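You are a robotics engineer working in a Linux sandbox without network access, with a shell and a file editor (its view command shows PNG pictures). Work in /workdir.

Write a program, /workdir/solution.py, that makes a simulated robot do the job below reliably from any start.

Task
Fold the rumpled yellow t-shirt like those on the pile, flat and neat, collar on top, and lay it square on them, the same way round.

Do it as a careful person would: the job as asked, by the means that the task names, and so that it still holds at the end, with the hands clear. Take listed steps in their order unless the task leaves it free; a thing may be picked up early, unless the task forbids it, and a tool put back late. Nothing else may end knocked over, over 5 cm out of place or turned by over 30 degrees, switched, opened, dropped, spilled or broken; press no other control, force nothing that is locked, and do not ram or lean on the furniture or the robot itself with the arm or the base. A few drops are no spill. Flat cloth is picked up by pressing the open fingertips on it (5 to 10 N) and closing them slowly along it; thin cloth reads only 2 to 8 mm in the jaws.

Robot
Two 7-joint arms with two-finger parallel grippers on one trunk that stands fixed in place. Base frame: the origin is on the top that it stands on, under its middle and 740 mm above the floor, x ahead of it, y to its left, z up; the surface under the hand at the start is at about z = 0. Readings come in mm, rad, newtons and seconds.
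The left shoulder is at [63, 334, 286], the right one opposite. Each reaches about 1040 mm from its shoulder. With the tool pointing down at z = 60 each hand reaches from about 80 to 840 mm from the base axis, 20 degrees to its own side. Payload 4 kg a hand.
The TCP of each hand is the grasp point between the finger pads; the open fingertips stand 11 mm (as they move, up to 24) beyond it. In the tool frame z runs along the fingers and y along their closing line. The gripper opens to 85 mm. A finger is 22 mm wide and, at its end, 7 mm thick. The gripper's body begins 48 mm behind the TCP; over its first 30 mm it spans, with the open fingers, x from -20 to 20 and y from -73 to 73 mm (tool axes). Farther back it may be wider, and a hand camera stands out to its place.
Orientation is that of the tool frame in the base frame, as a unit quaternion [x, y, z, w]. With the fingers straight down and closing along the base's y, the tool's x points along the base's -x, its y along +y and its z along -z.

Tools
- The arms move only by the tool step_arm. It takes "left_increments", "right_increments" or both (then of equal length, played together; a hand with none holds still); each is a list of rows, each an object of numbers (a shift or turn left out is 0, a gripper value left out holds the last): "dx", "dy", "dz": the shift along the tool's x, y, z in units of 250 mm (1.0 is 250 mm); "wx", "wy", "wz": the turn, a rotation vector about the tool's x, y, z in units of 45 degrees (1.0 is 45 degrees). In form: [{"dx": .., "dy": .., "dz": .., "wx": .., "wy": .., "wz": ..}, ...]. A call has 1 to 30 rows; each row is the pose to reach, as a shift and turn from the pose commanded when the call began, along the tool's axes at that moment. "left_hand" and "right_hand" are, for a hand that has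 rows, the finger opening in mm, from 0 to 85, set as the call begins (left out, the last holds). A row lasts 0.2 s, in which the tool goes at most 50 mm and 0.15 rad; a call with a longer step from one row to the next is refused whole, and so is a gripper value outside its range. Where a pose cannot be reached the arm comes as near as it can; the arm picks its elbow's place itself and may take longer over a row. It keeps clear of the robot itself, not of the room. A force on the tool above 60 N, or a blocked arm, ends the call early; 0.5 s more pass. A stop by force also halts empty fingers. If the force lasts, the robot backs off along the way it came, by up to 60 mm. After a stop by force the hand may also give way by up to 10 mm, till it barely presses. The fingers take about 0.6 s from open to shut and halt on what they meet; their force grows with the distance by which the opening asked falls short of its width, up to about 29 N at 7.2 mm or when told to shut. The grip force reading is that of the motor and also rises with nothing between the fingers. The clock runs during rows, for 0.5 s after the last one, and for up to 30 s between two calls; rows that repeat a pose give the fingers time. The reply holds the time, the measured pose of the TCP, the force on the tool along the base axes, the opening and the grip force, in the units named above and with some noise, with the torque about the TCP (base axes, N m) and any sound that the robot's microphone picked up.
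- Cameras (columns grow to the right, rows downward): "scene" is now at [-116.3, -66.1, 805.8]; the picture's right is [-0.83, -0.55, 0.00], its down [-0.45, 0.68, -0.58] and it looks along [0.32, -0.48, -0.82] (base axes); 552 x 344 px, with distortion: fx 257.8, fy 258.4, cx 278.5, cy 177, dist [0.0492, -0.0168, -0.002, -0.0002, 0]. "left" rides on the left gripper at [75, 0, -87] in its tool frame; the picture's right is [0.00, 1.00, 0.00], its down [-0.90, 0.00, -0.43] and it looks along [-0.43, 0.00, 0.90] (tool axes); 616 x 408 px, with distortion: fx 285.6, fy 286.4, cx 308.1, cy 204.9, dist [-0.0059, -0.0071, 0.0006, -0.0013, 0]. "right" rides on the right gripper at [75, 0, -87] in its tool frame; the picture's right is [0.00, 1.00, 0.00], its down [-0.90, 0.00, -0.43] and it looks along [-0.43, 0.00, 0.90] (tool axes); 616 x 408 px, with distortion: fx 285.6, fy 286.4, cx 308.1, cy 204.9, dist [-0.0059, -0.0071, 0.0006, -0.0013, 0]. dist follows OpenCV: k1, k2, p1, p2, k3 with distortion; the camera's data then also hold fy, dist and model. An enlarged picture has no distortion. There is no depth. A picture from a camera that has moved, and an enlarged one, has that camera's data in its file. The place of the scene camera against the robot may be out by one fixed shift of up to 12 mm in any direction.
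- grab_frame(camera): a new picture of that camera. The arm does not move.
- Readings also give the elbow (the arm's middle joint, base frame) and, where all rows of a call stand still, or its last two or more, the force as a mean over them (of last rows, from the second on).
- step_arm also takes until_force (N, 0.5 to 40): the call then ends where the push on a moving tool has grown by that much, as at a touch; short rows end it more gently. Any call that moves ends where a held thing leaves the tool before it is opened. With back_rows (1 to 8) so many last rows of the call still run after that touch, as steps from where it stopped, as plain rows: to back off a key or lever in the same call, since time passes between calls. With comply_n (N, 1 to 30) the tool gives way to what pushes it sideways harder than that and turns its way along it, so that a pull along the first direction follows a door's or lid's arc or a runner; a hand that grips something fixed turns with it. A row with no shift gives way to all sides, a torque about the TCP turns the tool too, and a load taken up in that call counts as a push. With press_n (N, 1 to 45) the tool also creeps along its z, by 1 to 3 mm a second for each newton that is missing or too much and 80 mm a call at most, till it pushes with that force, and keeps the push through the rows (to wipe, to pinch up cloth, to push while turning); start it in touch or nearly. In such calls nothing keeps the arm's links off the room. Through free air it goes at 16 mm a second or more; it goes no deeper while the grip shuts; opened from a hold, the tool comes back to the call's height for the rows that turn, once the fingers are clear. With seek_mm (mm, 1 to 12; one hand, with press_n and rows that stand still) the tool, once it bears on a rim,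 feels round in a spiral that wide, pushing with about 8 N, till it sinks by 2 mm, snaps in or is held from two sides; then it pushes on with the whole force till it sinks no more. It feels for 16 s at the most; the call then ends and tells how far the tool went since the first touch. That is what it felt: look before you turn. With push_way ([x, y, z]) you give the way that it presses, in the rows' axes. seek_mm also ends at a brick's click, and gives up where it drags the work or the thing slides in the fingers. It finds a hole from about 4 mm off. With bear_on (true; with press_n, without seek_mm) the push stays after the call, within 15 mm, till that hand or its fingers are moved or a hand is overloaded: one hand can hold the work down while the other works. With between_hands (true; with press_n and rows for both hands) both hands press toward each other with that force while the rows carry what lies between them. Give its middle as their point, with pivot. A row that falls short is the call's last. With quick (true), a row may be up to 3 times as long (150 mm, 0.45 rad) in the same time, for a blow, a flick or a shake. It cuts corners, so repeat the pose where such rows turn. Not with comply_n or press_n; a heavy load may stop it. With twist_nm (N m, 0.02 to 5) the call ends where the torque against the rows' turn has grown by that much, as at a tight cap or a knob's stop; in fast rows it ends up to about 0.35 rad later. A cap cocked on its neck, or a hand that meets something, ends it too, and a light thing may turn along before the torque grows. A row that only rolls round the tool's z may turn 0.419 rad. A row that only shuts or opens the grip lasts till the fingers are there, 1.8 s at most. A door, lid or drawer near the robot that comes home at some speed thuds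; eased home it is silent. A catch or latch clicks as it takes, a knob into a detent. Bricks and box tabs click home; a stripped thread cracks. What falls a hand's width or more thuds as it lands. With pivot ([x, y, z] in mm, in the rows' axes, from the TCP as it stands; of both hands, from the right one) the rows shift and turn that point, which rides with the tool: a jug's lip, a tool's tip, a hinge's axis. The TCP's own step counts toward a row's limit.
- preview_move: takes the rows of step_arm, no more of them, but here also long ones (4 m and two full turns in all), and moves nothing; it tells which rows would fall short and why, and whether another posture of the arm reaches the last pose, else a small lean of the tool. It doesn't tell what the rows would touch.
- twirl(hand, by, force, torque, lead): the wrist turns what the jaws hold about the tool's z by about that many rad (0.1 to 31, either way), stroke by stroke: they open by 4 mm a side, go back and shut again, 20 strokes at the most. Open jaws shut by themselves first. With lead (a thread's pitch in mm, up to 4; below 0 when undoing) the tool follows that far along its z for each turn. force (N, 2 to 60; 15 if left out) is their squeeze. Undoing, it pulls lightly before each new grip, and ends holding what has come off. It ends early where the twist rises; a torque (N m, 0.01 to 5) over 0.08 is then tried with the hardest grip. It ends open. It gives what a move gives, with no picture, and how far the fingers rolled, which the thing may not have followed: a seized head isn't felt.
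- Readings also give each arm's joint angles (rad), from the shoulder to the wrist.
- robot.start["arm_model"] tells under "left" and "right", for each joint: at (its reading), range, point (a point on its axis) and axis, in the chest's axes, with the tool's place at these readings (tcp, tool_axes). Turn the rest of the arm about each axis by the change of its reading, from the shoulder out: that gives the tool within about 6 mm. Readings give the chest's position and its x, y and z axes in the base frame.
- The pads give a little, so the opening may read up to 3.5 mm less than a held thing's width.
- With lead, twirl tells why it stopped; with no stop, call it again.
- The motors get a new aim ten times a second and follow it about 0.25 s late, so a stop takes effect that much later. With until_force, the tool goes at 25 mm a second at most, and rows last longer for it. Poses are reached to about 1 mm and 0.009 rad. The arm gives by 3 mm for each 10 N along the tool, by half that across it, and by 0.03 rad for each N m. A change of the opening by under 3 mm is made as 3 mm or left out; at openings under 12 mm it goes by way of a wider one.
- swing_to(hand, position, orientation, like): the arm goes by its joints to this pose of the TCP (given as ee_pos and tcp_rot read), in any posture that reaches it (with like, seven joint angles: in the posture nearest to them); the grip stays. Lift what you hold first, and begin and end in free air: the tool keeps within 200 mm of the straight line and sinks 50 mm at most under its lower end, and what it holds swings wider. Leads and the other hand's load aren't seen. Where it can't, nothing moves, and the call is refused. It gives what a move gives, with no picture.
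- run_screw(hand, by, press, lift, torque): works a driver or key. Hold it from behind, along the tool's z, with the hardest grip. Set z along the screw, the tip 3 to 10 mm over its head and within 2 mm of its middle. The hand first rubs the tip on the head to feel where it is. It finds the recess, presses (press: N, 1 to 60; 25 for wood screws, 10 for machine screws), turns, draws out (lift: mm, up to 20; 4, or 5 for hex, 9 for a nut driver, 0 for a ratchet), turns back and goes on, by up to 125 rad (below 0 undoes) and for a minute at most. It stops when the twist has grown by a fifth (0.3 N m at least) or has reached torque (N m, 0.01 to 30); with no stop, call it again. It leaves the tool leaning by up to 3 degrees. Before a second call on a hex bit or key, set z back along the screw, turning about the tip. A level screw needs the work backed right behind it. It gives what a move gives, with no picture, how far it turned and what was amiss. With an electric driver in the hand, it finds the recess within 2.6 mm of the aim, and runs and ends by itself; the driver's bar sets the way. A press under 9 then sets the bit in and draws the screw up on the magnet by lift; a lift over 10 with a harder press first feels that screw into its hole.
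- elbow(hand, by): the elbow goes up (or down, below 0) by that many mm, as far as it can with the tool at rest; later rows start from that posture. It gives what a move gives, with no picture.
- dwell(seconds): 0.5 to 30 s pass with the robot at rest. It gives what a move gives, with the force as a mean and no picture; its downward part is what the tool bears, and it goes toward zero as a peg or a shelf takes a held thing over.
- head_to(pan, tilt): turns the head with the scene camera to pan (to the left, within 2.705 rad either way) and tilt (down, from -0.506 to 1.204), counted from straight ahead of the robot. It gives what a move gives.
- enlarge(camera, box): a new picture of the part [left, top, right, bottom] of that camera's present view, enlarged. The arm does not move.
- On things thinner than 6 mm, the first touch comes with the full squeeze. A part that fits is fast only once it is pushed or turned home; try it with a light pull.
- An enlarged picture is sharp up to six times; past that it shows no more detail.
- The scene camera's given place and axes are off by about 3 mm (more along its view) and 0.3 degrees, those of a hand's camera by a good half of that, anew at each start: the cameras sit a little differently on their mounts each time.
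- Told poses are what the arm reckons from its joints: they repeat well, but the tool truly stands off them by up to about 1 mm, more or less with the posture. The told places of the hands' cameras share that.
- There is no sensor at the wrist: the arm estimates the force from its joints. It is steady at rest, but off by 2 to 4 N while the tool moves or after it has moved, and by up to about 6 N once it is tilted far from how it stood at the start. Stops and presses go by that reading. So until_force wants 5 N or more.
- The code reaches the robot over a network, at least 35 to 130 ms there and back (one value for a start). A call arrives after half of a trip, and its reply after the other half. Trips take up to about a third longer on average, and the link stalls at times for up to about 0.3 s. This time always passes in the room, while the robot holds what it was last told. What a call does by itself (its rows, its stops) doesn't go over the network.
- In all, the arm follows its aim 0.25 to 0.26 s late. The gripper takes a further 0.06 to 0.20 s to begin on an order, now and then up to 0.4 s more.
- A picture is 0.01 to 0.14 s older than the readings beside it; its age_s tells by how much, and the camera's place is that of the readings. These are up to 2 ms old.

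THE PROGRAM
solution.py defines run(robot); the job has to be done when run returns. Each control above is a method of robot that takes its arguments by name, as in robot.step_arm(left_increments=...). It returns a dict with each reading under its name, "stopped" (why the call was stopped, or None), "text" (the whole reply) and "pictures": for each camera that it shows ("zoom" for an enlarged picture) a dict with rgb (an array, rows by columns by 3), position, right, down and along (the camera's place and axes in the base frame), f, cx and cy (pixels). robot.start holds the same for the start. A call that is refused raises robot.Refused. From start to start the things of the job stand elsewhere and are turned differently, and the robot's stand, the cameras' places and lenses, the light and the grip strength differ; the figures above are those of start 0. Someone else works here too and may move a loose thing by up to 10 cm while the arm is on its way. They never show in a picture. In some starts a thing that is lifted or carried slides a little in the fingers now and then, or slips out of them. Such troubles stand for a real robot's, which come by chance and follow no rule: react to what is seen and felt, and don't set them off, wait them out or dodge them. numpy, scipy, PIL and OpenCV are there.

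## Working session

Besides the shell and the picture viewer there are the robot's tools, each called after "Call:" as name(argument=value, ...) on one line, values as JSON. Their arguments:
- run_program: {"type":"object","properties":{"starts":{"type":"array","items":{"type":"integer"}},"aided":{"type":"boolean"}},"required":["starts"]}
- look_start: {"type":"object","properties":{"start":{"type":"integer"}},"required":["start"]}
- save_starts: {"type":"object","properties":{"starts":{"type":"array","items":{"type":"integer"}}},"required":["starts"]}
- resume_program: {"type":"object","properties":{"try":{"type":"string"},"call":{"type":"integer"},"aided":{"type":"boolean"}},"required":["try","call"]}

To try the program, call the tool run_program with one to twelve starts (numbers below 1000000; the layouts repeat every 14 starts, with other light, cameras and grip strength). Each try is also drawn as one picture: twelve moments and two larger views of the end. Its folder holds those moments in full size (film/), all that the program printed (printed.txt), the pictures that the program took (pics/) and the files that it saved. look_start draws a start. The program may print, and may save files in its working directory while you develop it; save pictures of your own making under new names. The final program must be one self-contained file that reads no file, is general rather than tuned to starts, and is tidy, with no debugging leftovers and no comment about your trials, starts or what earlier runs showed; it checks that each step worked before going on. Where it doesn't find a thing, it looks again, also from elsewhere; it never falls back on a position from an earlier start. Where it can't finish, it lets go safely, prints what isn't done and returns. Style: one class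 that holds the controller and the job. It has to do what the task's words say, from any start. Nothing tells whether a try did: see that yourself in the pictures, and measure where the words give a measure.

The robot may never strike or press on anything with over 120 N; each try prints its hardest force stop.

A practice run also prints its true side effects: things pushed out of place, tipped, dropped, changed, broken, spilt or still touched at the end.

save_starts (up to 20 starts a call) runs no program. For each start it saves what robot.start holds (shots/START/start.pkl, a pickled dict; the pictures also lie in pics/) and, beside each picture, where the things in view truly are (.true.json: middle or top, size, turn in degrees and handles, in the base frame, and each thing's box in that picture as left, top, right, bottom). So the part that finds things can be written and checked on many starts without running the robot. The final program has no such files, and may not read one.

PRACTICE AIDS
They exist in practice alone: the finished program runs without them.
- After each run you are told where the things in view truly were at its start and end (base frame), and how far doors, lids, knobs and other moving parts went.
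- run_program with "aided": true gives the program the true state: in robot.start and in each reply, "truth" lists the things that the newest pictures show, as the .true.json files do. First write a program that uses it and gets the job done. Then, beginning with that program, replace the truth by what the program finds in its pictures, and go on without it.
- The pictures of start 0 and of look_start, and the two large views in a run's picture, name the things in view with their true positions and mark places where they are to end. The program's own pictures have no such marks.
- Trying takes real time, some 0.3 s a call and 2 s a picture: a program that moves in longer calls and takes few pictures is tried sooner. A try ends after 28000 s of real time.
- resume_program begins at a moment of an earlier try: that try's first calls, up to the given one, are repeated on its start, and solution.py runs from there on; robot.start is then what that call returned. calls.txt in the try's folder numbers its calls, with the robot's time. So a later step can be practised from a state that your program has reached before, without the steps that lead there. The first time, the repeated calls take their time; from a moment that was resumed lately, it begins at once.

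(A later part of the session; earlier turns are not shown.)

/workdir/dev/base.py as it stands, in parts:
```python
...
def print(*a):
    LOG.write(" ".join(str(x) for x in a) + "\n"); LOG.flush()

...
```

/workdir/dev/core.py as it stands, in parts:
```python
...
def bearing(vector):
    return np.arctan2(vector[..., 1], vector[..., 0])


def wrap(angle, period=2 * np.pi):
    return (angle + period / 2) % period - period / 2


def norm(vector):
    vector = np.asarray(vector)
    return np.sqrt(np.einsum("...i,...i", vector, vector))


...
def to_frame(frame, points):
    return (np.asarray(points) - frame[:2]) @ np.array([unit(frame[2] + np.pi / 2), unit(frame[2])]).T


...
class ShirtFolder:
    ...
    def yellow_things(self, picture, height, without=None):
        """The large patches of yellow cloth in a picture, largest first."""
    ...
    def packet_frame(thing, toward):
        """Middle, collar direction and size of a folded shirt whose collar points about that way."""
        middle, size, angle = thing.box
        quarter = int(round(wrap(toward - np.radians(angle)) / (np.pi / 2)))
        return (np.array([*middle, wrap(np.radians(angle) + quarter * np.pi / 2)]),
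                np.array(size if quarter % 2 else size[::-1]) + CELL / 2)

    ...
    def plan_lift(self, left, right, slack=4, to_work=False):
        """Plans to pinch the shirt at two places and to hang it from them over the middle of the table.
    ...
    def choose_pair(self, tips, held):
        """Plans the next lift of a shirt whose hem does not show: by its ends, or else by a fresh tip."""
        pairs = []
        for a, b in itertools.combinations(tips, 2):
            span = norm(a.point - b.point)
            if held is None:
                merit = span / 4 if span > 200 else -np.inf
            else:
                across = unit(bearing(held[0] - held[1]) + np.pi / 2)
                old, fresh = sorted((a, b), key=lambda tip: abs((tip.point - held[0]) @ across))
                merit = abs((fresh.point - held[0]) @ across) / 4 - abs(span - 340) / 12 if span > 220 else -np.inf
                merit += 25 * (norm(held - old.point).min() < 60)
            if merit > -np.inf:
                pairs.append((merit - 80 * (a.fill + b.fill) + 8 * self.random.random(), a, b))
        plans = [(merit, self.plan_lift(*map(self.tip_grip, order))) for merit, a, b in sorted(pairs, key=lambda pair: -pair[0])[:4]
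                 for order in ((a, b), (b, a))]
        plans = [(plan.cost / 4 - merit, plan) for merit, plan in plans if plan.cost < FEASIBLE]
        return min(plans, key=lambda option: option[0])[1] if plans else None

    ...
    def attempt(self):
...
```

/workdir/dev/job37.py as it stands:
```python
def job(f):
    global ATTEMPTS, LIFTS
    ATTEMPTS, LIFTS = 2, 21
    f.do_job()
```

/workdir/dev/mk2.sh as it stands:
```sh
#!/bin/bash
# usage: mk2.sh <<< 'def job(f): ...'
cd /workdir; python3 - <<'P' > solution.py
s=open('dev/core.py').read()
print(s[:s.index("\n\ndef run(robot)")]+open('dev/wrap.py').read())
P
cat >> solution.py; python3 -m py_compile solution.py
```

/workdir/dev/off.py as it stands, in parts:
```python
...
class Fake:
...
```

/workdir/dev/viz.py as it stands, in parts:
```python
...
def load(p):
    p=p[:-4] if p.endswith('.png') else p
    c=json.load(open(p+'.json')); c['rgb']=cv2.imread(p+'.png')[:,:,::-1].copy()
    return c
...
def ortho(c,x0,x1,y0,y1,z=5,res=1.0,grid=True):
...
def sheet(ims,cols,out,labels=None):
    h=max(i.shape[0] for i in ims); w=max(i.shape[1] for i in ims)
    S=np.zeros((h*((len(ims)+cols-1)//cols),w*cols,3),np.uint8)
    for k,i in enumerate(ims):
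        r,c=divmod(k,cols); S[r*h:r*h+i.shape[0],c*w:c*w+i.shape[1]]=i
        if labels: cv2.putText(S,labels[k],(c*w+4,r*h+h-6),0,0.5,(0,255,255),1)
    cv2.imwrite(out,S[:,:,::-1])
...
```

```bash
cd /workdir; export OMP_NUM_THREADS=1; cat dev/dry.py; awk 'length>130{print FILENAME": "FNR": "length}' dev/core.py; python3 -m pyflakes dev/core.py 2>&1 | head
```

```text
"""Runs solution.py's job on the kinematic fake with scripted sights. usage: dry.py start [attempts]"""
import sys,os; sys.path.insert(0,'/workdir/dev')
from smoke import *
os.makedirs(f'/tmp/dry{sys.argv[1]}',exist_ok=True); os.chdir(f'/tmp/dry{sys.argv[1]}')
import importlib.util
sp=importlib.util.spec_from_file_location('sol','/workdir/solution.py'); sol=importlib.util.module_from_spec(sp); sp.loader.exec_module(sol)
s=int(sys.argv[1])
g,heap,pic=setup(s)
k=Kin(g.robot.start); k.head_to=lambda **a:k.out(); k.enlarge=lambda **a:{}; k.grab_frame=lambda camera:{'pictures':{camera:pic}}
f=sol.Dev(sol.Spy(k)) if hasattr(sol,'Dev') else sol.ShirtFolder(k)
rect=np.array([(-1,-1),(1,-1),(1,1),(-1,1)])*[92,111]
S=pickle.load(open('/tmp/samples.pkl','rb')); rnd=np.random.default_rng(s)
def survey():
    f.pile=g.pile; f.lanes=g.lanes; f.map_pile(); f.shirt_at=heap.middle
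f.survey=survey
n=[0]; bad=[int(sys.argv[2]) if len(sys.argv)>2 else 0]
def find(height=5,view=0):
    n[0]+=1; i=n[0]
    if height==16: n[0]=0; return synth(f,to_table(f.work,rect+[0,319]))
    if height==8: f.k=getattr(f,'k',0)+1; return synth(f,to_table(f.work,f.pattern(94,1000 if f.k%2 else 94)))
    if i==1: return synth(f,heap.outline)
    if i<6:
        q=S[rnd.integers(len(S))]; return synth(f,q[2]-q[7]+f.work_middle,q[3],q[4])
    return synth(f,to_table(f.work,f.pattern()))
f.find_shirt=find
def view(near,top,without=None,back=130):
    f.look_at(near,400,back); fr=f.pile.frame+[*rnd.normal(0,4,2),0.02]
    off=0
    if f.laden and bad[0]: bad[0]-=1; off=40
    return pic,synth(f,to_table(fr,rect),4700,to_table(fr,f.pile.emblem+off))
f.view_pile=view; f.yellow_things=lambda *a:[]
if len(sys.argv)>2: f.do_job()
else: sol.job(f)
if hasattr(sol,'Dev'):
    sol._LOG.flush()
    print(''.join(l[:150].rstrip('\n')+'\n' for l in open('log.txt') if ' > ' in l and any(w in l for w in ('draw_out','lay_face','choose_pair','fold ','push','turn_over','clear','let_go')) or 'TROUBLE' in l))
dev/core.py: 1035: 132
python3.13: No module named pyflakes
```

```bash
cd /workdir; export OMP_NUM_THREADS=1; python3 - <<'E'
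s=open('dev/core.py').read()
old='''        plans = [(merit, self.plan_lift(*map(self.tip_grip, order))) for merit, a, b in sorted(pairs, key=lambda pair: -pair[0])[:4]
                 for order in ((a, b), (b, a))]
'''
new='''        plans = [(merit, self.plan_lift(*map(self.tip_grip, order)))
                 for merit, a, b in sorted(pairs, key=lambda pair: -pair[0])[:4] for order in ((a, b), (b, a))]
'''
assert old in s
open('dev/core.py','w').write(s.replace(old,new))
E
dev/mk2.sh < dev/job37.py; time (for a in "0" "2" "4" "0 1"; do echo "== $a"; python3 dev/dry.py $a 2>&1 | tail -22 | cut -c1-130; done)
```

```text
== 0
The shirt lies folded on the pile.
[0s 19r] > draw_out ((294.45, -361.50, 28, 2.62))
[0s 20r] > lay_face_down (((250.41, -196.69, 28, -2.03), (94.55, 23.41, 28, -2.93)), False, False, False)
[0s 21r] > lay_face_down (((83.24, 25.19, 28, 3.69), (226.25, -207.50, 28, 3.69)), True, False, True)
[0s 23r] > lay_face_down (((451.91, 153.23, 28, 0.43), (466.10, -110.77, 28, -0.47)), False, False, True)
[0s 25r] > choose_pair (({point=[124. 146.] fill=0.27}, {point=[ 314. -150.] fill=0.29}, {point=[ 476. -134.] fill=0.35}, {point=[
[0s 26r] > lay_face_down (((285.69, 280.26, 28, 2.08), (31.63, 137.55, 28, 2.08)), True, False, False)
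[0s 26r] > fold ({cost=31.50}, 26, the side)
[0s 27r] > fold ({cost=13.77}, 26, the side)
[0s 27r] > fold ({cost=16.68}, 38, the hem)
[0s 44r] > push ([ 424.53 -498.24    1.62])
[0s 44r] > push ([ 416.43 -348.46    1.62])
[0s 44r] > turn_over ({area=41472 box=((308.04, -62.07), (185.29, 224.15), 29.15) middle=[308. -62.] squareness=1.00 ink=0}, [308.
[0s 45r] > push ([ 424.53 -498.24    1.62])
[0s 45r] > push ([ 684.15 -484.21    1.62])

== 2
The shirt lies folded on the pile.
[0s 19r] > draw_out ((475.50, 306.45, 28, -2.09))
[0s 20r] > choose_pair (({point=[506. -36.] fill=0.28}, {point=[498.  82.] fill=0.30}, {point=[510. 268.] fill=0.32}, {point=[234.
[0s 21r] > lay_face_down (((594.13, 32.47, 28, -0.65), (355.06, -91.03, 28, -1.55)), False, False, False)
[0s 22r] > lay_face_down (((576.78, 33.16, 28, -0.73), (326.01, -63.00, 28, -1.63)), False, False, False)
[0s 24r] > choose_pair (({point=[410. 370.] fill=0.23}, {point=[ 402. -122.] fill=0.29}, {point=[168. 234.] fill=0.30}, {point=[29
[0s 25r] > lay_face_down (((137.73, 158.63, 28, 3.65), (280.01, -97.22, 28, 3.65)), True, False, False)
[0s 25r] > fold ({cost=6.96}, 26, the side)
[0s 25r] > fold ({cost=12.78}, 26, the side)
[0s 26r] > fold ({cost=30.31}, 38, the hem)
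[0s 38r] > push ([700.2  372.3   -3.09])
[0s 38r] > turn_over ({area=41680 box=((480.15, 176.45), (225.23, 185.77), 28.52) middle=[479.84 176.15] squareness=1.00 ink=0}, [
[0s 38r] > push ([684.01 671.87  -3.09])

== 4
The shirt lies folded on the pile.
[0s 19r] > draw_out ((249.56, -354.90, 28, 2.53))
[0s 19r] > choose_pair (({point=[314. 228.] fill=0.25}, {point=[ 276. -238.] fill=0.27}, {point=[  86. -170.] fill=0.31}, {point=[
[0s 20r] > lay_face_down (((25.94, -46.33, 28, 4.03), (253.93, -231.91, 28, 4.03)), True, False, False)
[0s 20r] > lay_face_down (((39.41, -83.23, 28, 4.26), (307.90, -212.55, 28, 4.26)), True, False, False)
[0s 21r] > lay_face_down (((405.91, 147.23, 28, 0.43), (420.10, -116.77, 28, -0.47)), False, False, True)
[0s 21r] > lay_face_down (((91.76, 165.38, 28, 3.07), (73.19, -94.67, 28, 3.07)), True, False, True)
[0s 23r] > lay_face_down (((292.07, 261.26, 28, 1.95), (22.23, 152.97, 28, 1.95)), True, False, False)
[0s 23r] > fold ({cost=180.50}, 26, the side)
[0s 24r] > fold ({cost=55.61}, 26, the side)
[0s 24r] > fold ({cost=27.83}, 38, the hem)
[0s 34r] > push ([ 369.43 -496.72    1.63])
[0s 34r] > push ([ 360.07 -347.02    1.63])
[0s 34r] > turn_over ({area=41880 box=((270.48, -80.21), (186.44, 225.81), 21.80) middle=[271.01 -80.32] squareness=0.99 ink=0}, [
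[0s 34r] > push ([ 369.43 -496.72    1.63])
[0s 35r] > push ([ 589.   -483.      1.63])

== 0 1
  TROUBLE in attempt the print of the shirt does not lie like those on the pile
[0s 52r] > let_go ()
[0s 52r] > push ([ 424.53 -498.24    1.62])
[0s 52r] > push ([ 684.15 -484.21    1.62])
[0s 72r] > clear_pile ()
[0s 72r] > draw_out ((652.54, -484.16, 76, 1.65))
[0s 73r] > draw_out ((294.45, -361.50, 28, 2.62))
[0s 74r] > lay_face_down (((359.89, -225.75, 28, -0.72), (544.23, -17.52, 28, -0.72)), True, False, True)
[0s 74r] > lay_face_down (((100.49, -11.61, 28, 2.92), (264.23, 204.59, 28, 2.02)), False, False, False)
[0s 75r] > choose_pair (({point=[ 206. -152.] fill=0.25}, {point=[ 394. -116.] fill=0.27}, {point=[ 146. -100.] fill=0.30}, {point
[0s 76r] > lay_face_down (((254.47, 207.31, 28, 2.75), (134.15, -82.22, 28, 2.75)), True, False, False)
[0s 76r] > choose_pair (({point=[ 190. -118.] fill=0.31}, {point=[458. -36.] fill=0.31}, {point=[ 214. -198.] fill=0.36}, {point=[
[0s 77r] > lay_face_down (((285.69, 280.26, 28, 2.08), (31.63, 137.55, 28, 2.08)), True, False, False)
[0s 78r] > fold ({cost=31.50}, 26, the side)
[0s 78r] > fold ({cost=13.77}, 26, the side)
[0s 78r] > fold ({cost=16.68}, 38, the hem)
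[0s 97r] > push ([ 434.18 -509.78    1.67])
[0s 97r] > push ([ 416.27 -330.68    1.67])
[0s 97r] > turn_over ({area=41472 box=((308.04, -62.07), (185.29, 224.15), 29.15) middle=[308. -62.] squareness=1.00 ink=0}, [308.
[0s 97r] > push ([ 434.18 -509.78    1.67])
[0s 97r] > push ([ 672.99 -485.9     1.67])

real	3m37.353s
user	3m36.686s
sys	0m1.148s
```

```bash
cd /workdir; cp dev/core.py dev/core_v10.py; cp dev/core.py solution.py; python3 -m py_compile solution.py && echo ok; grep -n "open(\|imwrite\|truth\|pickle" solution.py
```

```text
ok
```

Call:
run_program(starts=[200,201,202,203,204,205,206,207,208,209,210,211], aided=false)

```text
start 200: the program ran to its end; ended at 2376 s after 872 calls; force stops 0; side effects: print tee is still touched; picture: runs/044_start200/film.png
truly, at the start (base frame, mm): yellow t-shirt middle [324.0, -465.0, 26.0], its own corners (two of the hem, then the upper outer ends) [[307.0, -457.0, 1.0], [334.0, -518.0, 1.0], [352.0, -556.0, 5.0], [266.0, -385.0, 1.0]], the middle of its top edge [311.0, -580.0, 1.0], 24% lying open; heart practice frame middle [581.0, -187.0, 25.0], turned 90.0 degrees; leaf practice frame middle [578.0, 139.0, 25.0], turned 90.0 degrees; folded yellow t-shirt middle [582.0, -485.0, 31.0], turned 1.0 degrees; folded yellow t-shirt middle [589.0, -474.0, 10.0], turned -1.0 degrees; staple gun lever middle [855.0, 36.0, 103.0], turned to -0.0 degrees (shut 0.0, open 20.0); staple gun middle [850.0, 10.0, 48.0], turned -100.0 degrees; punch needle middle [775.0, -247.0, 11.0], turned 92.0 degrees; punch needle middle [827.0, -247.0, 11.0], turned 86.0 degrees
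truly, at the end (base frame, mm): yellow t-shirt middle [250.0, 16.0, 6.0], its own corners (two of the hem, then the upper outer ends) [[96.0, -179.0, 2.0], [21.0, 87.0, 9.0], [237.0, 231.0, 13.0], [413.0, -168.0, 7.0]], the middle of its top edge [430.0, 84.0, 2.0], 85% lying open
truly, parts that move: staple gun lever turns from 0 (shut) to 20 (open) degrees: -0 at the start, -0 to -0 on the way, -0 at the end
Attempt 1 failed: the folded shirt is not neat.
Trying again: an arm was held up.
Trying again: a pinch did not catch the cloth.
Trying again: a pinch did not catch the cloth.
Attempt 2 failed: something is in the way of the fingers.
Trying again: an arm was held up.
Attempt 3 failed: the shirt would not lie flat.
Not done: the shirt does not lie neatly folded on the pile.

start 201: the program ran to its end; ended at 648 s after 272 calls; force stops 0; side effects: none; picture: runs/044_start201/film.png
truly, at the start (base frame, mm): yellow t-shirt middle [610.0, 389.0, 26.0], its own corners (two of the hem, then the upper outer ends) [[601.0, 372.0, 1.0], [663.0, 398.0, 1.0], [701.0, 415.0, 5.0], [529.0, 332.0, 1.0]], the middle of its top edge [725.0, 374.0, 1.0], 24% lying open; heart practice frame middle [387.0, 681.0, 25.0], turned 180.0 degrees; maple punch needle middle [581.0, -86.0, 11.0], turned 155.0 degrees; yarn ball middle [505.0, -252.0, 34.0], turned -150.0 degrees
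truly, at the end (base frame, mm): yellow t-shirt middle [695.0, 681.0, 55.0], its own corners (two of the hem, then the upper outer ends) [[617.0, 644.0, 52.0], [619.0, 735.0, 44.0], [659.0, 738.0, 59.0], [682.0, 672.0, 54.0]], the middle of its top edge [571.0, 667.0, 43.0], 28% lying open
The shirt lies folded on the pile.

start 202: the program ran to its end; ended at 718 s after 298 calls; force stops 0; side effects: none; picture: runs/044_start202/film.png
truly, at the start (base frame, mm): yellow t-shirt middle [377.0, -485.0, 26.0], its own corners (two of the hem, then the upper outer ends) [[358.0, -486.0, 1.0], [412.0, -525.0, 1.0], [447.0, -549.0, 5.0], [287.0, -445.0, 1.0]], the middle of its top edge [424.0, -590.0, 1.0], 24% lying open; folded yellow t-shirt middle [682.0, -485.0, 31.0], turned 1.0 degrees; leaf practice frame middle [678.0, 139.0, 25.0], turned 90.0 degrees; heart practice frame middle [681.0, -187.0, 25.0], turned 90.0 degrees; folded yellow t-shirt middle [689.0, -474.0, 10.0], turned -1.0 degrees
truly, at the end (base frame, mm): yellow t-shirt middle [686.0, -499.0, 55.0], its own corners (two of the hem, then the upper outer ends) [[641.0, -414.0, 43.0], [704.0, -419.0, 55.0], [700.0, -451.0, 61.0], [696.0, -481.0, 50.0]], the middle of its top edge [691.0, -379.0, 43.0], 28% lying open
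The shirt lies folded on the pile.

start 203: the program ran to its end; ended at 901 s after 377 calls; force stops 0; side effects: none; picture: runs/044_start203/film.png
truly, at the start (base frame, mm): yellow t-shirt middle [597.0, 374.0, 26.0], its own corners (two of the hem, then the upper outer ends) [[592.0, 355.0, 1.0], [645.0, 396.0, 1.0], [679.0, 422.0, 5.0], [532.0, 299.0, 1.0]], the middle of its top edge [711.0, 388.0, 1.0], 24% lying open; heart practice frame middle [337.0, 681.0, 25.0], turned -180.0 degrees; maple punch needle middle [531.0, -86.0, 11.0], turned 155.0 degrees; folded yellow t-shirt middle [635.0, 682.0, 31.0], turned 91.0 degrees; folded yellow t-shirt middle [624.0, 689.0, 10.0], turned 89.0 degrees; yarn ball middle [455.0, -252.0, 34.0], turned -150.0 degrees
truly, at the end (base frame, mm): yellow t-shirt middle [649.0, 689.0, 55.0], its own corners (two of the hem, then the upper outer ends) [[556.0, 648.0, 45.0], [575.0, 760.0, 54.0], [620.0, 749.0, 63.0], [610.0, 670.0, 57.0]], the middle of its top edge [536.0, 694.0, 43.0], 28% lying open
Trying again: the shirt slipped out of the fingers.
The shirt lies folded on the pile.

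start 204: the program ran to its end; ended at 696 s after 287 calls; force stops 0; side effects: none; picture: runs/044_start204/film.png
truly, at the start (base frame, mm): yellow t-shirt middle [404.0, -424.0, 26.0], its own corners (two of the hem, then the upper outer ends) [[386.0, -417.0, 1.0], [420.0, -475.0, 1.0], [441.0, -511.0, 5.0], [338.0, -350.0, 1.0]], the middle of its top edge [403.0, -539.0, 1.0], 24% lying open; folded yellow t-shirt middle [682.0, -485.0, 31.0], turned 1.0 degrees; heart practice frame middle [681.0, -187.0, 25.0], turned 90.0 degrees; leaf practice frame middle [678.0, 139.0, 25.0], turned 90.0 degrees; folded yellow t-shirt middle [689.0, -474.0, 10.0], turned -1.0 degrees
truly, at the end (base frame, mm): yellow t-shirt middle [684.0, -505.0, 53.0], its own corners (two of the hem, then the upper outer ends) [[648.0, -420.0, 46.0], [721.0, -421.0, 52.0], [731.0, -477.0, 51.0], [637.0, -461.0, 52.0]], the middle of its top edge [699.0, -384.0, 43.0], 30% lying open
The shirt lies folded on the pile.

start 205: the program ran to its end; ended at 745 s after 309 calls; force stops 0; side effects: none; picture: runs/044_start205/film.png
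truly, at the start (base frame, mm): yellow t-shirt middle [397.0, -469.0, 26.0], its own corners (two of the hem, then the upper outer ends) [[382.0, -458.0, 1.0], [400.0, -523.0, 1.0], [411.0, -563.0, 5.0], [353.0, -381.0, 1.0]], the middle of its top edge [368.0, -580.0, 1.0], 23% lying open; folded yellow t-shirt middle [682.0, -485.0, 31.0], turned 1.0 degrees; folded yellow t-shirt middle [689.0, -474.0, 10.0], turned -1.0 degrees; leaf practice frame middle [678.0, 140.0, 25.0], turned 90.0 degrees; heart practice frame middle [681.0, -186.0, 25.0], turned 90.0 degrees
truly, at the end (base frame, mm): yellow t-shirt middle [687.0, -506.0, 55.0], its own corners (two of the hem, then the upper outer ends) [[657.0, -417.0, 54.0], [721.0, -405.0, 50.0], [705.0, -497.0, 49.0], [666.0, -523.0, 56.0]], the middle of its top edge [697.0, -386.0, 43.0], 27% lying open
The shirt lies folded on the pile.

start 206: the program ran to its end; ended at 636 s after 270 calls; force stops 0; side effects: none; picture: runs/044_start206/film.png
truly, at the start (base frame, mm): yellow t-shirt middle [366.0, -445.0, 26.0], its own corners (two of the hem, then the upper outer ends) [[347.0, -445.0, 1.0], [399.0, -486.0, 1.0], [433.0, -511.0, 5.0], [277.0, -400.0, 1.0]], the middle of its top edge [408.0, -551.0, 1.0], 24% lying open; heart practice frame middle [681.0, -186.0, 25.0], turned 90.0 degrees; leaf practice frame middle [678.0, 140.0, 25.0], turned 90.0 degrees; folded yellow t-shirt middle [682.0, -485.0, 31.0], turned 1.0 degrees; folded yellow t-shirt middle [689.0, -474.0, 10.0], turned -1.0 degrees
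truly, at the end (base frame, mm): yellow t-shirt middle [682.0, -506.0, 54.0], its own corners (two of the hem, then the upper outer ends) [[606.0, -407.0, 46.0], [711.0, -419.0, 49.0], [737.0, -462.0, 53.0], [666.0, -504.0, 47.0]], the middle of its top edge [688.0, -385.0, 43.0], 28% lying open
The shirt lies folded on the pile.

start 207: the program ran to its end; ended at 628 s after 267 calls; force stops 0; side effects: none; picture: runs/044_start207/film.png
truly, at the start (base frame, mm): yellow t-shirt middle [505.0, -504.0, 26.0], its own corners (two of the hem, then the upper outer ends) [[487.0, -497.0, 1.0], [522.0, -554.0, 1.0], [544.0, -590.0, 5.0], [438.0, -431.0, 1.0]], the middle of its top edge [507.0, -619.0, 1.0], 24% lying open; leaf practice frame middle [778.0, 40.0, 25.0], turned 90.0 degrees; heart practice frame middle [781.0, -286.0, 25.0], turned 90.0 degrees
truly, at the end (base frame, mm): yellow t-shirt middle [778.0, -593.0, 55.0], its own corners (two of the hem, then the upper outer ends) [[726.0, -520.0, 43.0], [808.0, -503.0, 49.0], [821.0, -566.0, 59.0], [700.0, -559.0, 62.0]], the middle of its top edge [767.0, -472.0, 43.0], 27% lying open
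The shirt lies folded on the pile.

start 208: the program ran to its end; ended at 786 s after 325 calls; force stops 0; side effects: none; picture: runs/044_start208/film.png
truly, at the start (base frame, mm): yellow t-shirt middle [396.0, -466.0, 26.0], its own corners (two of the hem, then the upper outer ends) [[380.0, -455.0, 1.0], [400.0, -519.0, 1.0], [414.0, -559.0, 5.0], [347.0, -380.0, 1.0]], the middle of its top edge [371.0, -578.0, 1.0], 23% lying open; folded yellow t-shirt middle [682.0, -485.0, 31.0], turned 1.0 degrees; heart practice frame middle [681.0, -187.0, 25.0], turned 90.0 degrees; folded yellow t-shirt middle [689.0, -474.0, 10.0], turned -1.0 degrees; leaf practice frame middle [678.0, 139.0, 25.0], turned 90.0 degrees
truly, at the end (base frame, mm): yellow t-shirt middle [682.0, -498.0, 55.0], its own corners (two of the hem, then the upper outer ends) [[655.0, -418.0, 56.0], [728.0, -408.0, 44.0], [716.0, -452.0, 62.0], [629.0, -475.0, 52.0]], the middle of its top edge [682.0, -379.0, 43.0], 27% lying open
Attempt 1 failed: a pinch did not catch the cloth.
The shirt lies folded on the pile.

start 209: the program ran to its end; ended at 2317 s after 945 calls; force stops 0; side effects: none; picture: runs/044_start209/film.png
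truly, at the start (base frame, mm): yellow t-shirt middle [583.0, 379.0, 26.0], its own corners (two of the hem, then the upper outer ends) [[571.0, 364.0, 1.0], [636.0, 379.0, 1.0], [677.0, 389.0, 5.0], [493.0, 338.0, 1.0]], the middle of its top edge [692.0, 344.0, 1.0], 24% lying open; heart practice frame middle [387.0, 681.0, 25.0], turned 180.0 degrees; maple punch needle middle [581.0, -86.0, 11.0], turned 155.0 degrees; yarn ball middle [505.0, -252.0, 34.0], turned -150.0 degrees; folded yellow t-shirt middle [685.0, 681.0, 31.0], turned 91.0 degrees; folded yellow t-shirt middle [674.0, 689.0, 10.0], turned 89.0 degrees
truly, at the end (base frame, mm): yellow t-shirt middle [696.0, 676.0, 55.0], its own corners (two of the hem, then the upper outer ends) [[601.0, 620.0, 47.0], [610.0, 730.0, 45.0], [655.0, 693.0, 55.0], [672.0, 654.0, 55.0]], the middle of its top edge [575.0, 669.0, 43.0], 27% lying open
Attempt 1 failed: the shirt does not lie square on the pile.
Attempt 2 failed: the print of the shirt does not lie like those on the pile.
The shirt lies folded on the pile.

start 210: the program ran to its end; ended at 636 s after 266 calls; force stops 0; side effects: none; picture: runs/044_start210/film.png
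truly, at the start (base frame, mm): yellow t-shirt middle [379.0, -457.0, 26.0], its own corners (two of the hem, then the upper outer ends) [[363.0, -449.0, 1.0], [391.0, -509.0, 1.0], [409.0, -547.0, 5.0], [321.0, -378.0, 1.0]], the middle of its top edge [369.0, -572.0, 1.0], 24% lying open; heart practice frame middle [681.0, -186.0, 25.0], turned 90.0 degrees; folded yellow t-shirt middle [682.0, -485.0, 31.0], turned 1.0 degrees; folded yellow t-shirt middle [689.0, -474.0, 10.0], turned -1.0 degrees; leaf practice frame middle [678.0, 140.0, 25.0], turned 90.0 degrees
truly, at the end (base frame, mm): yellow t-shirt middle [689.0, -502.0, 55.0], its own corners (two of the hem, then the upper outer ends) [[639.0, -421.0, 49.0], [741.0, -418.0, 44.0], [745.0, -463.0, 62.0], [638.0, -480.0, 50.0]], the middle of its top edge [704.0, -386.0, 43.0], 29% lying open
The shirt lies folded on the pile.

start 211: the program ran to its end; ended at 640 s after 293 calls; force stops 0; side effects: none; picture: runs/044_start211/film.png
truly, at the start (base frame, mm): yellow t-shirt middle [396.0, -374.0, 26.0], its own corners (two of the hem, then the upper outer ends) [[378.0, -368.0, 1.0], [414.0, -424.0, 1.0], [438.0, -459.0, 5.0], [328.0, -303.0, 1.0]], the middle of its top edge [401.0, -489.0, 1.0], 24% lying open; folded yellow t-shirt middle [682.0, -485.0, 31.0], turned 1.0 degrees; folded yellow t-shirt middle [689.0, -474.0, 10.0], turned -1.0 degrees; leaf practice frame middle [678.0, 140.0, 25.0], turned 90.0 degrees; heart practice frame middle [681.0, -186.0, 25.0], turned 90.0 degrees
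truly, at the end (base frame, mm): yellow t-shirt middle [683.0, -494.0, 55.0], its own corners (two of the hem, then the upper outer ends) [[636.0, -419.0, 49.0], [761.0, -419.0, 48.0], [739.0, -453.0, 59.0], [649.0, -467.0, 57.0]], the middle of its top edge [678.0, -371.0, 34.0], 28% lying open
The shirt lies folded on the pile.
```

```bash
cd /workdir; cat dev/stackv.py; echo ----; cat dev/endv.py; ls runs/044_start201 runs/044_start201/film; ls runs/044_start201/pics | tail -8
```

```text
"""Face-down packet, the shirt on the pile at the berth, and at home, with the pile's true outline."""
import sys,re; sys.path.insert(0,'/workdir/dev')
from viz import *
ims=[];nm=[]
for run in sys.argv[2:]:
    fs=[x for x in sorted(glob.glob(f'/workdir/runs/{run}/pics/*.png')) if '/000_' not in x]
    L=open(f'/workdir/runs/{run}/log.txt').read().split('\n'); n=-1; pile=None; want=[]
    for l in L:
        if ' picture ' in l: n+=1
        m=re.search(r'TRUTH pile \[([-\d.]+), ([-\d.]+), 3[01].0\] ([-\d.]+)',l)
        if m: pile=(float(m[1]),float(m[2]),np.radians(float(m[3]))+np.pi/2)
        m=re.search(r'state namespace\(frame=array\(\[([^\]]*)\]',l)
        if m and 'TRUTH' not in ''.join(L): pile=tuple(map(float,m[1].split(',')))
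        if '< check_packet' in l: want.append((n,np.array(re.findall(r'\[([^\]]*)\]',l)[-1].split(),float),16,'down'))
        if '< misfit' in l or 'TROUBLE in misfit' in l: want.append((n,pile,54,l.strip()[2:16]))
    if not any(w[2]>20 for w in want): continue
    want.append((n,pile,54,'home'))
    for n,fr,z,name in want:
        c=load(fs[n]); x,y,a=fr; r=0.8; H=200
        im=ortho(c,x-H,x+H,y-H,y+H,z=z,res=r,grid=False)
        k=im.shape[0]/2; im=cv2.warpAffine(im,cv2.getRotationMatrix2D((k,k),-np.degrees(a),1),im.shape[:2]); k=int(k)
        cv2.rectangle(im,(k-118,k-143),(k+118,k+143),(0,255,255),1)
        ims.append(im[k-190:k+190,k-160:k+160].copy()); nm.append(run[4:]+' '+name)
sheet(ims,int(sys.argv[1]),'/workdir/v/s.png',nm)
----
import sys; sys.path.insert(0,'/workdir/dev')
from viz import *
import pickle
ims=[];nm=[]
for run in sys.argv[2:]:
    s=int(run.split('start')[1])%14
    c={4:(582,-485),11:(782,-585),7:(635,681)}.get(s,(685,681) if s in (2,3,5,13) else (682,-485))
    fs=[x for x in sorted(glob.glob(f'/workdir/runs/{run}/pics/*.png')) if '000_' not in x]
    for x in fs:
        if 'zoom' in x: ims.append(cv2.resize(load(x)['rgb'],(400,310))); nm.append(run)
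    for x in fs[-2:]:
        im=ortho(load(x),c[0]-200,c[0]+200,c[1]-200,c[1]+200,z=58,res=1.0,grid=False)
        w,h=(94,114) if c[1]>0 else (114,94)
        cv2.rectangle(im,(200-w,200-h),(200+w,200+h),(0,255,255),1)
        ims.append(im); nm.append(run)
sheet(ims,int(sys.argv[1]),'/workdir/v/s.png',nm)
runs/044_start201:
calls.txt
film
film.png
pics
printed.txt
solution.py

runs/044_start201/film:
00_0s.png
01_27s.png
02_76s.png
03_102s.png
04_139s.png
05_178s.png
06_210s.png
07_271s.png
08_347s.png
09_434s.png
10_552s.png
11_648s.png
235_left.json
235_left.png
292_left.json
292_left.png
306_left.json
306_left.png
311_left.json
311_left.png
```

View /workdir/runs/044_start205/film.png

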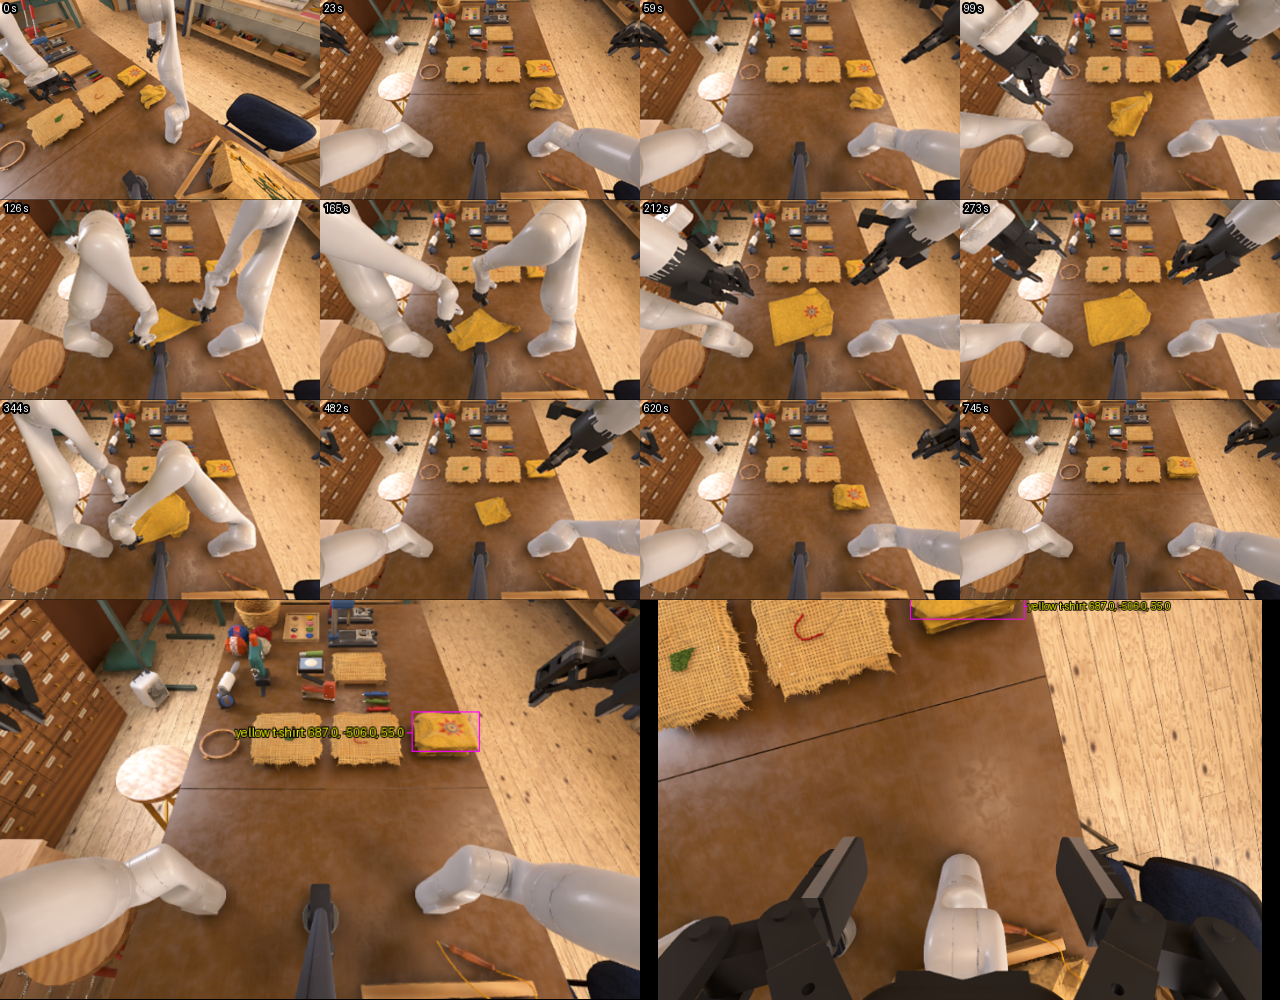

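```bash
cd /workdir; export OMP_NUM_THREADS=1; cat > dev/judge.py <<'E'
"""Bare pile just before the shirt is laid on it, the stack just after, and the stack at the end."""
import sys,re; sys.path.insert(0,'/workdir/dev')
from off import *
ims=[];nm=[]
f=ShirtFolder(Fake(0))
for run in sys.argv[2:]:
    s=int(run.split('start')[1])%14
    B=s in (2,3,5,7,13); toward=np.pi if B else np.pi/2
    home=np.array({4:(582,-485),11:(782,-585),7:(635,681)}.get(s,(685,681) if B else (682,-485)),float)
    fs=[x for x in sorted(glob.glob(f'/workdir/runs/{run}/pics/*.png'),key=lambda p:int(os.path.basename(p).split('_')[0])) if '/000_' not in x]
    seq=[]
    for x in fs[-9:]:
        c=load(x); th=[t for t in f.yellow_things(c,42) if t.emblem is not None and t.squareness>0.75]
        if th: seq.append((x,c,th[0]))
    # the berth: farthest from home; the bare and the laden view follow each other there
    d=[norm(t.middle-home) for _,_,t in seq]; k=max(range(len(seq)-1),key=lambda i:min(d[i],d[i+1]))
    bare,laden,end=seq[k],seq[k+1],seq[-1]
    fr,size=f.packet_frame(bare[2],toward)
    st=min(f.yellow_things(laden[1],58),key=lambda t:norm(t.middle-fr[:2])); loc=to_frame(fr,st.outline)
    half=np.array([189,229])/2
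    sf,ss=f.packet_frame(st,toward)
    ef,es=f.packet_frame(min(f.yellow_things(end[1],58),key=lambda t:norm(t.middle-home)),toward)
    print(run[4:],'pile',np.round(size),'stack',np.round(ss),'over l/r/collar/fold',np.round([loc[:,0].max()-half[0],-loc[:,0].min()-half[0],loc[:,1].max()-half[1],-loc[:,1].min()-half[1]]),
          'turn',round(np.degrees(wrap(sf[2]-fr[2])),1),'emblem',np.round(to_frame(fr,st.emblem)-to_frame(fr,bare[2].emblem)),'| end',np.round(ef[:2]-home),round(np.degrees(wrap(ef[2]-toward)),1),np.round(es))
    for c,g,z,name in ((laden[1],fr,58,'on pile'),(end[1],ef,58,'end')):
        x,y,a=g; r=0.8; H=200
        im=ortho(c,x-H,x+H,y-H,y+H,z=z,res=r,grid=False)
        k=im.shape[0]/2; im=cv2.warpAffine(im,cv2.getRotationMatrix2D((k,k),-np.degrees(a),1),im.shape[:2]); k=int(k)
        cv2.rectangle(im,(k-118,k-143),(k+118,k+143),(0,255,255),1)
        ims.append(im[k-180:k+180,k-150:k+150].copy()); nm.append(run[4:]+' '+name)
sheet(ims,int(sys.argv[1]),'/workdir/v/s.png',nm)
E
rm -f v/s.png; python3 dev/judge.py 6 044_start{201,202,203,204,205,206,207,208,209,210,211}
```

```text
start201 pile [182. 218.] stack [192. 237.] over l/r/collar/fold [ 6.  5.  7. 13.] turn 7.4 emblem [-5. 10.] | end [-4.  0.] 4.4 [188. 237.]
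start202 pile [177. 214.] stack [205. 226.] over l/r/collar/fold [10.  4. -4.  4.] turn 3.2 emblem [2. 3.] | end [ 8. -4.] 0.0 [197. 227.]
start203 pile [180. 216.] stack [190. 229.] over l/r/collar/fold [-3.  4. -4.  4.] turn -0.3 emblem [-4.  3.] | end [4. 8.] 1.1 [189. 228.]
start204 pile [176. 216.] stack [198. 232.] over l/r/collar/fold [-0. 10.  4.  4.] turn -5.1 emblem [-11.  16.] | end [  3. -13.] -2.3 [197. 237.]
start205 pile [177. 215.] stack [192. 229.] over l/r/collar/fold [-3.  8. -2.  0.] turn -1.3 emblem [-12.   4.] | end [12. -9.] -0.7 [196. 229.]
start206 pile [178. 218.] stack [187. 233.] over l/r/collar/fold [-1. -1. -6.  9.] turn -0.5 emblem [-3.  6.] | end [  3. -11.] 0.0 [191. 237.]
start207 pile [183. 218.] stack [181. 234.] over l/r/collar/fold [-0. -3.  0.  3.] turn 2.7 emblem [-5. 17.] | end [2. 6.] 3.7 [183. 235.]
start208 pile [178. 215.] stack [185. 232.] over l/r/collar/fold [-2. -3.  4.  1.] turn 3.0 emblem [-5. 14.] | end [ 4. -2.] 0.0 [181. 231.]
start209 pile [183. 221.] stack [185. 248.] over l/r/collar/fold [ 0. -1.  5. 11.] turn 1.4 emblem [-5.  4.] | end [-3. -3.] -1.3 [187. 238.]
start210 pile [179. 218.] stack [204. 230.] over l/r/collar/fold [ 3. 14.  1. -0.] turn -3.7 emblem [-13.  13.] | end [ 8. -9.] -3.4 [204. 233.]
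start211 pile [179. 218.] stack [196. 231.] over l/r/collar/fold [ 7. -1. 10. -6.] turn 3.9 emblem [ 1. 24.] | end [2. 0.] 0.0 [193. 231.]
```

View /workdir/v/s.png

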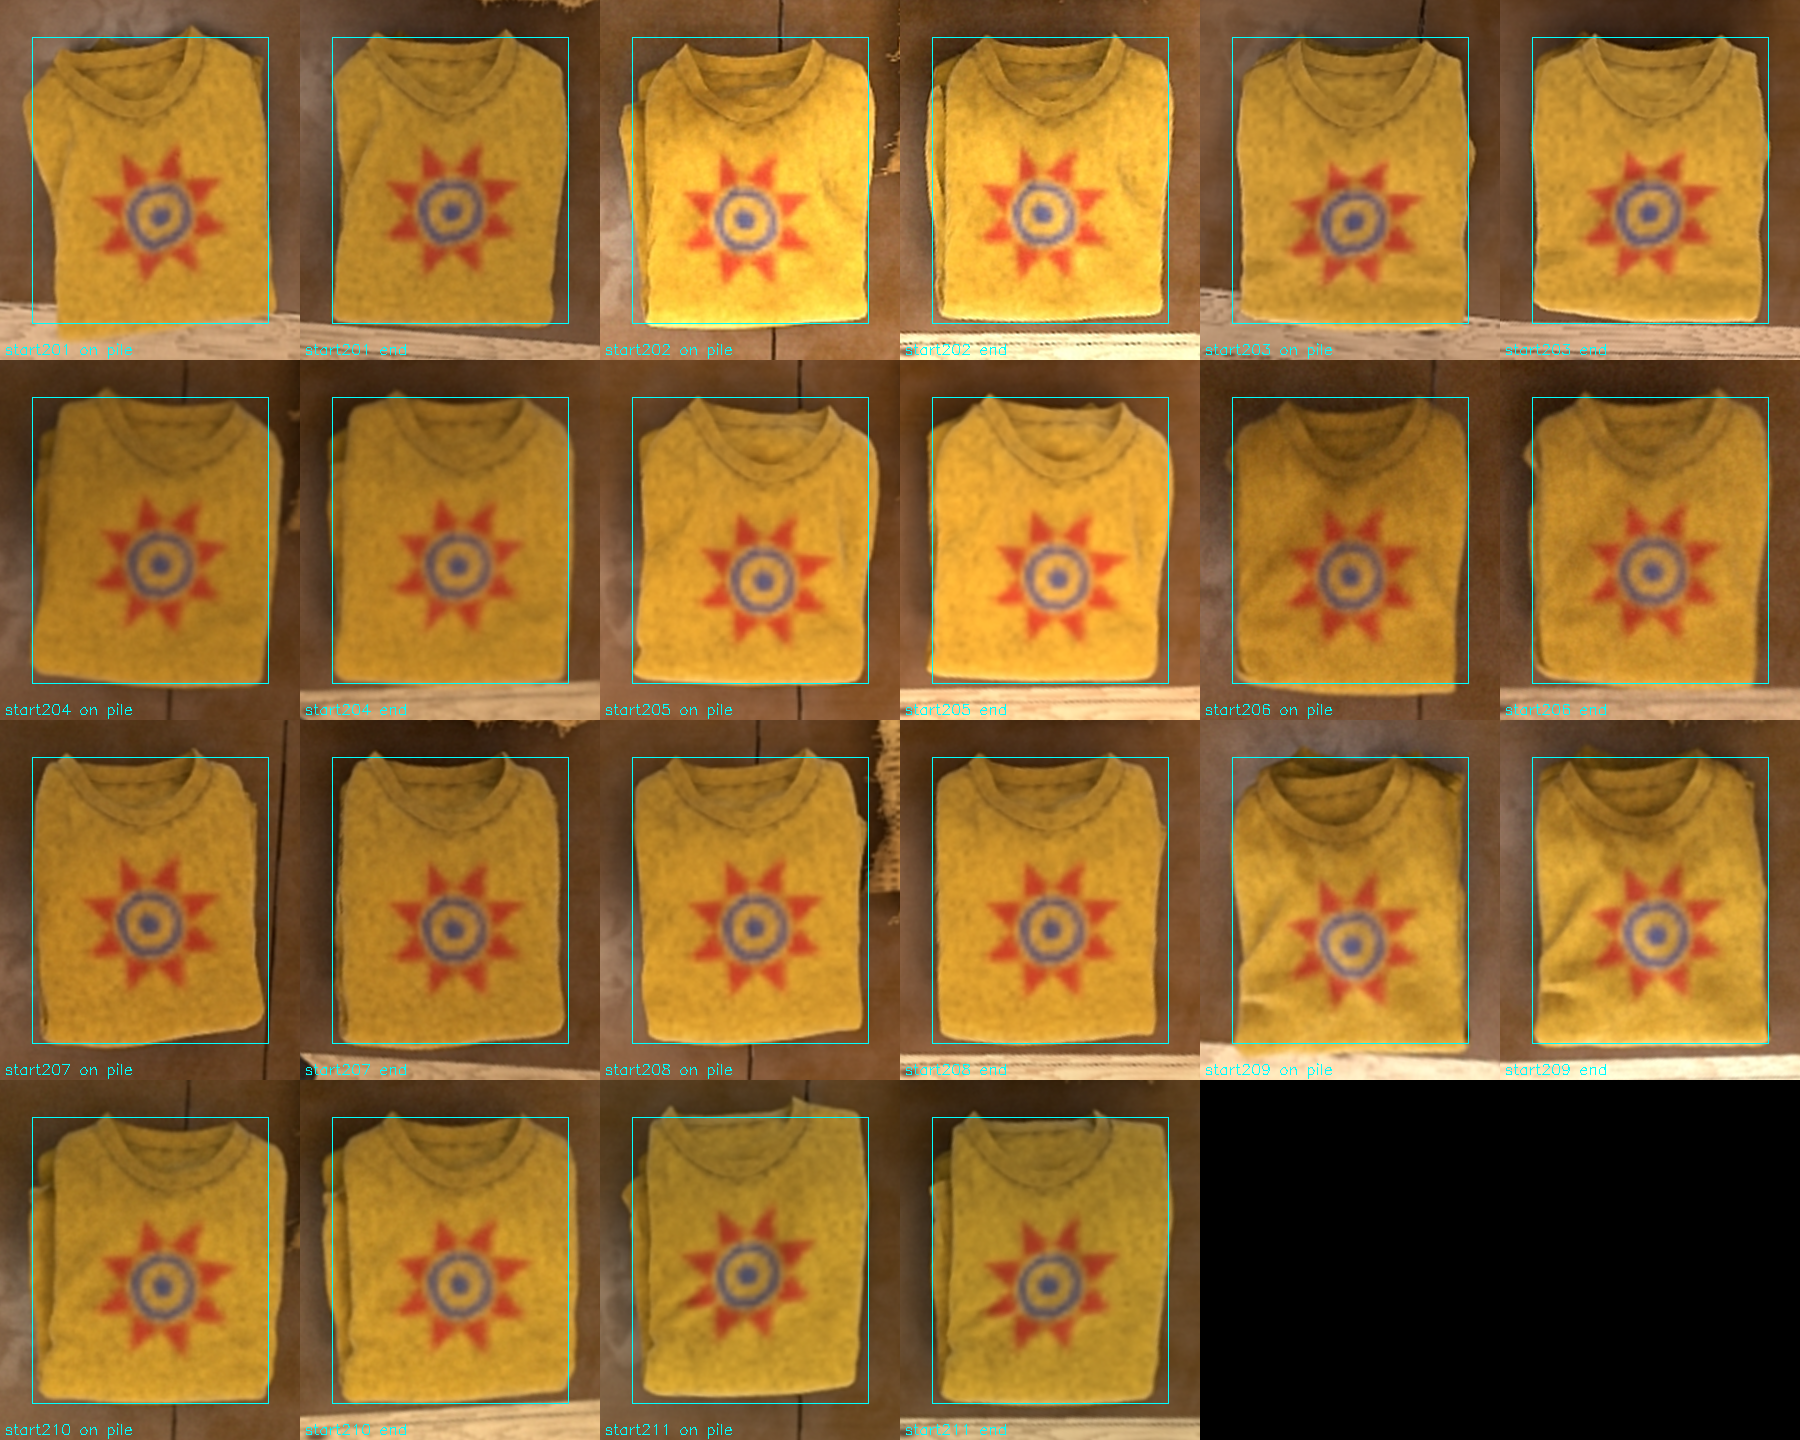

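```bash
cd /workdir; export OMP_NUM_THREADS=1; cat > dev/packs.py <<'E'
"""Flat shirt, strip and face-down packet of the last attempt."""
import sys,re; sys.path.insert(0,'/workdir/dev')
from off import *
ims=[];nm=[]
f=ShirtFolder(Fake(0))
for run in sys.argv[2:]:
    fs=[x for x in sorted(glob.glob(f'/workdir/runs/{run}/pics/*.png'),key=lambda p:int(os.path.basename(p).split('_')[0])) if '/000_' not in x]
    for i in range(len(fs)-4,0,-1):
        c=load(fs[i]); th=[t for t in f.yellow_things(c,16) if t.emblem is None and t.squareness>0.8 and 30000<t.area<50000 and norm(t.middle-c['position'][:2])<230]
        if th and c['position'][2]<520 and not [t for t in f.yellow_things(load(fs[i-1]),16) if t.emblem is None and t.squareness>0.8 and 30000<t.area<50000]: break
    pk=th[0]; c0=load(fs[i-1]); st=min(f.yellow_things(c0,8),key=lambda t:norm(t.middle-pk.middle))
    a=bearing(np.array(pk.box[0])-np.array(st.box[0])); fr,size=f.packet_frame(pk,a); sf,ss=f.packet_frame(st,a)
    print(run[4:],os.path.basename(fs[i]),np.round(fr,2),np.round(size),round(pk.squareness,3),np.round(sf,2),np.round(ss))
    for cc,z,name in ((c0,8,'strip'),(c,16,'packet')):
        x,y,a=sf; r=1.0; H=300
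        im=ortho(cc,x-H,x+H,y-H,y+H,z=z,res=r,grid=False)
        k=im.shape[0]/2; im=cv2.warpAffine(im,cv2.getRotationMatrix2D((k,k),-np.degrees(a),1),im.shape[:2]); k=int(k)
        for u in (-94,0,94): cv2.line(im,(k+u,0),(k+u,2*k),(0,255,255),1)
        ims.append(im[k-240:k+240,k-120:k+120].copy()); nm.append(run[9:]+' '+name)
sheet(ims,int(sys.argv[1]),'/workdir/v/s.png',nm)
E
rm -f v/s.png; python3 dev/packs.py 8 044_start{201,202,203,204,205,206,207,208,209,210,211}
```

```text
start201 215_left.png [464.79  90.66  -0.48] [185. 208.] 0.927 [372.8  138.6   -0.46] [189. 437.]
start202 215_right.png [312.02 -45.3   -1.  ] [186. 209.] 0.926 [260.89  53.16  -1.05] [176. 439.]
start203 327_left.png [449.62 180.84   0.53] [186. 208.] 0.94 [357.37 131.16   0.5 ] [186. 442.]
start204 203_right.png [324.48 -41.19  -1.  ] [188. 216.] 0.92 [275.27  60.19  -1.04] [188. 441.]
start205 229_right.png [310.71 -84.56  -1.26] [186. 211.] 0.932 [279.32  25.6   -1.28] [187. 441.]
start206 186_right.png [330.05 -71.52  -1.19] [187. 216.] 0.896 [286.46  28.98  -1.19] [183. 439.]
start207 181_right.png [395.84 -59.87  -1.02] [177. 217.] 0.932 [342.33  35.97  -1.02] [176. 446.]
start208 247_right.png [301.39 -61.2   -1.17] [179. 211.] 0.94 [260.82  37.57  -1.17] [177. 445.]
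start209 917_left.png [480.52  71.43  -0.56] [188. 220.] 0.881 [386.84 138.32  -0.6 ] [189. 448.]
start210 180_right.png [314.59 -35.36  -0.99] [193. 211.] 0.92 [263.86  55.14  -1.01] [184. 436.]
start211 210_right.png [330.37 -67.7   -1.18] [176. 223.] 0.916 [293.95  32.98  -1.19] [175. 443.]
```

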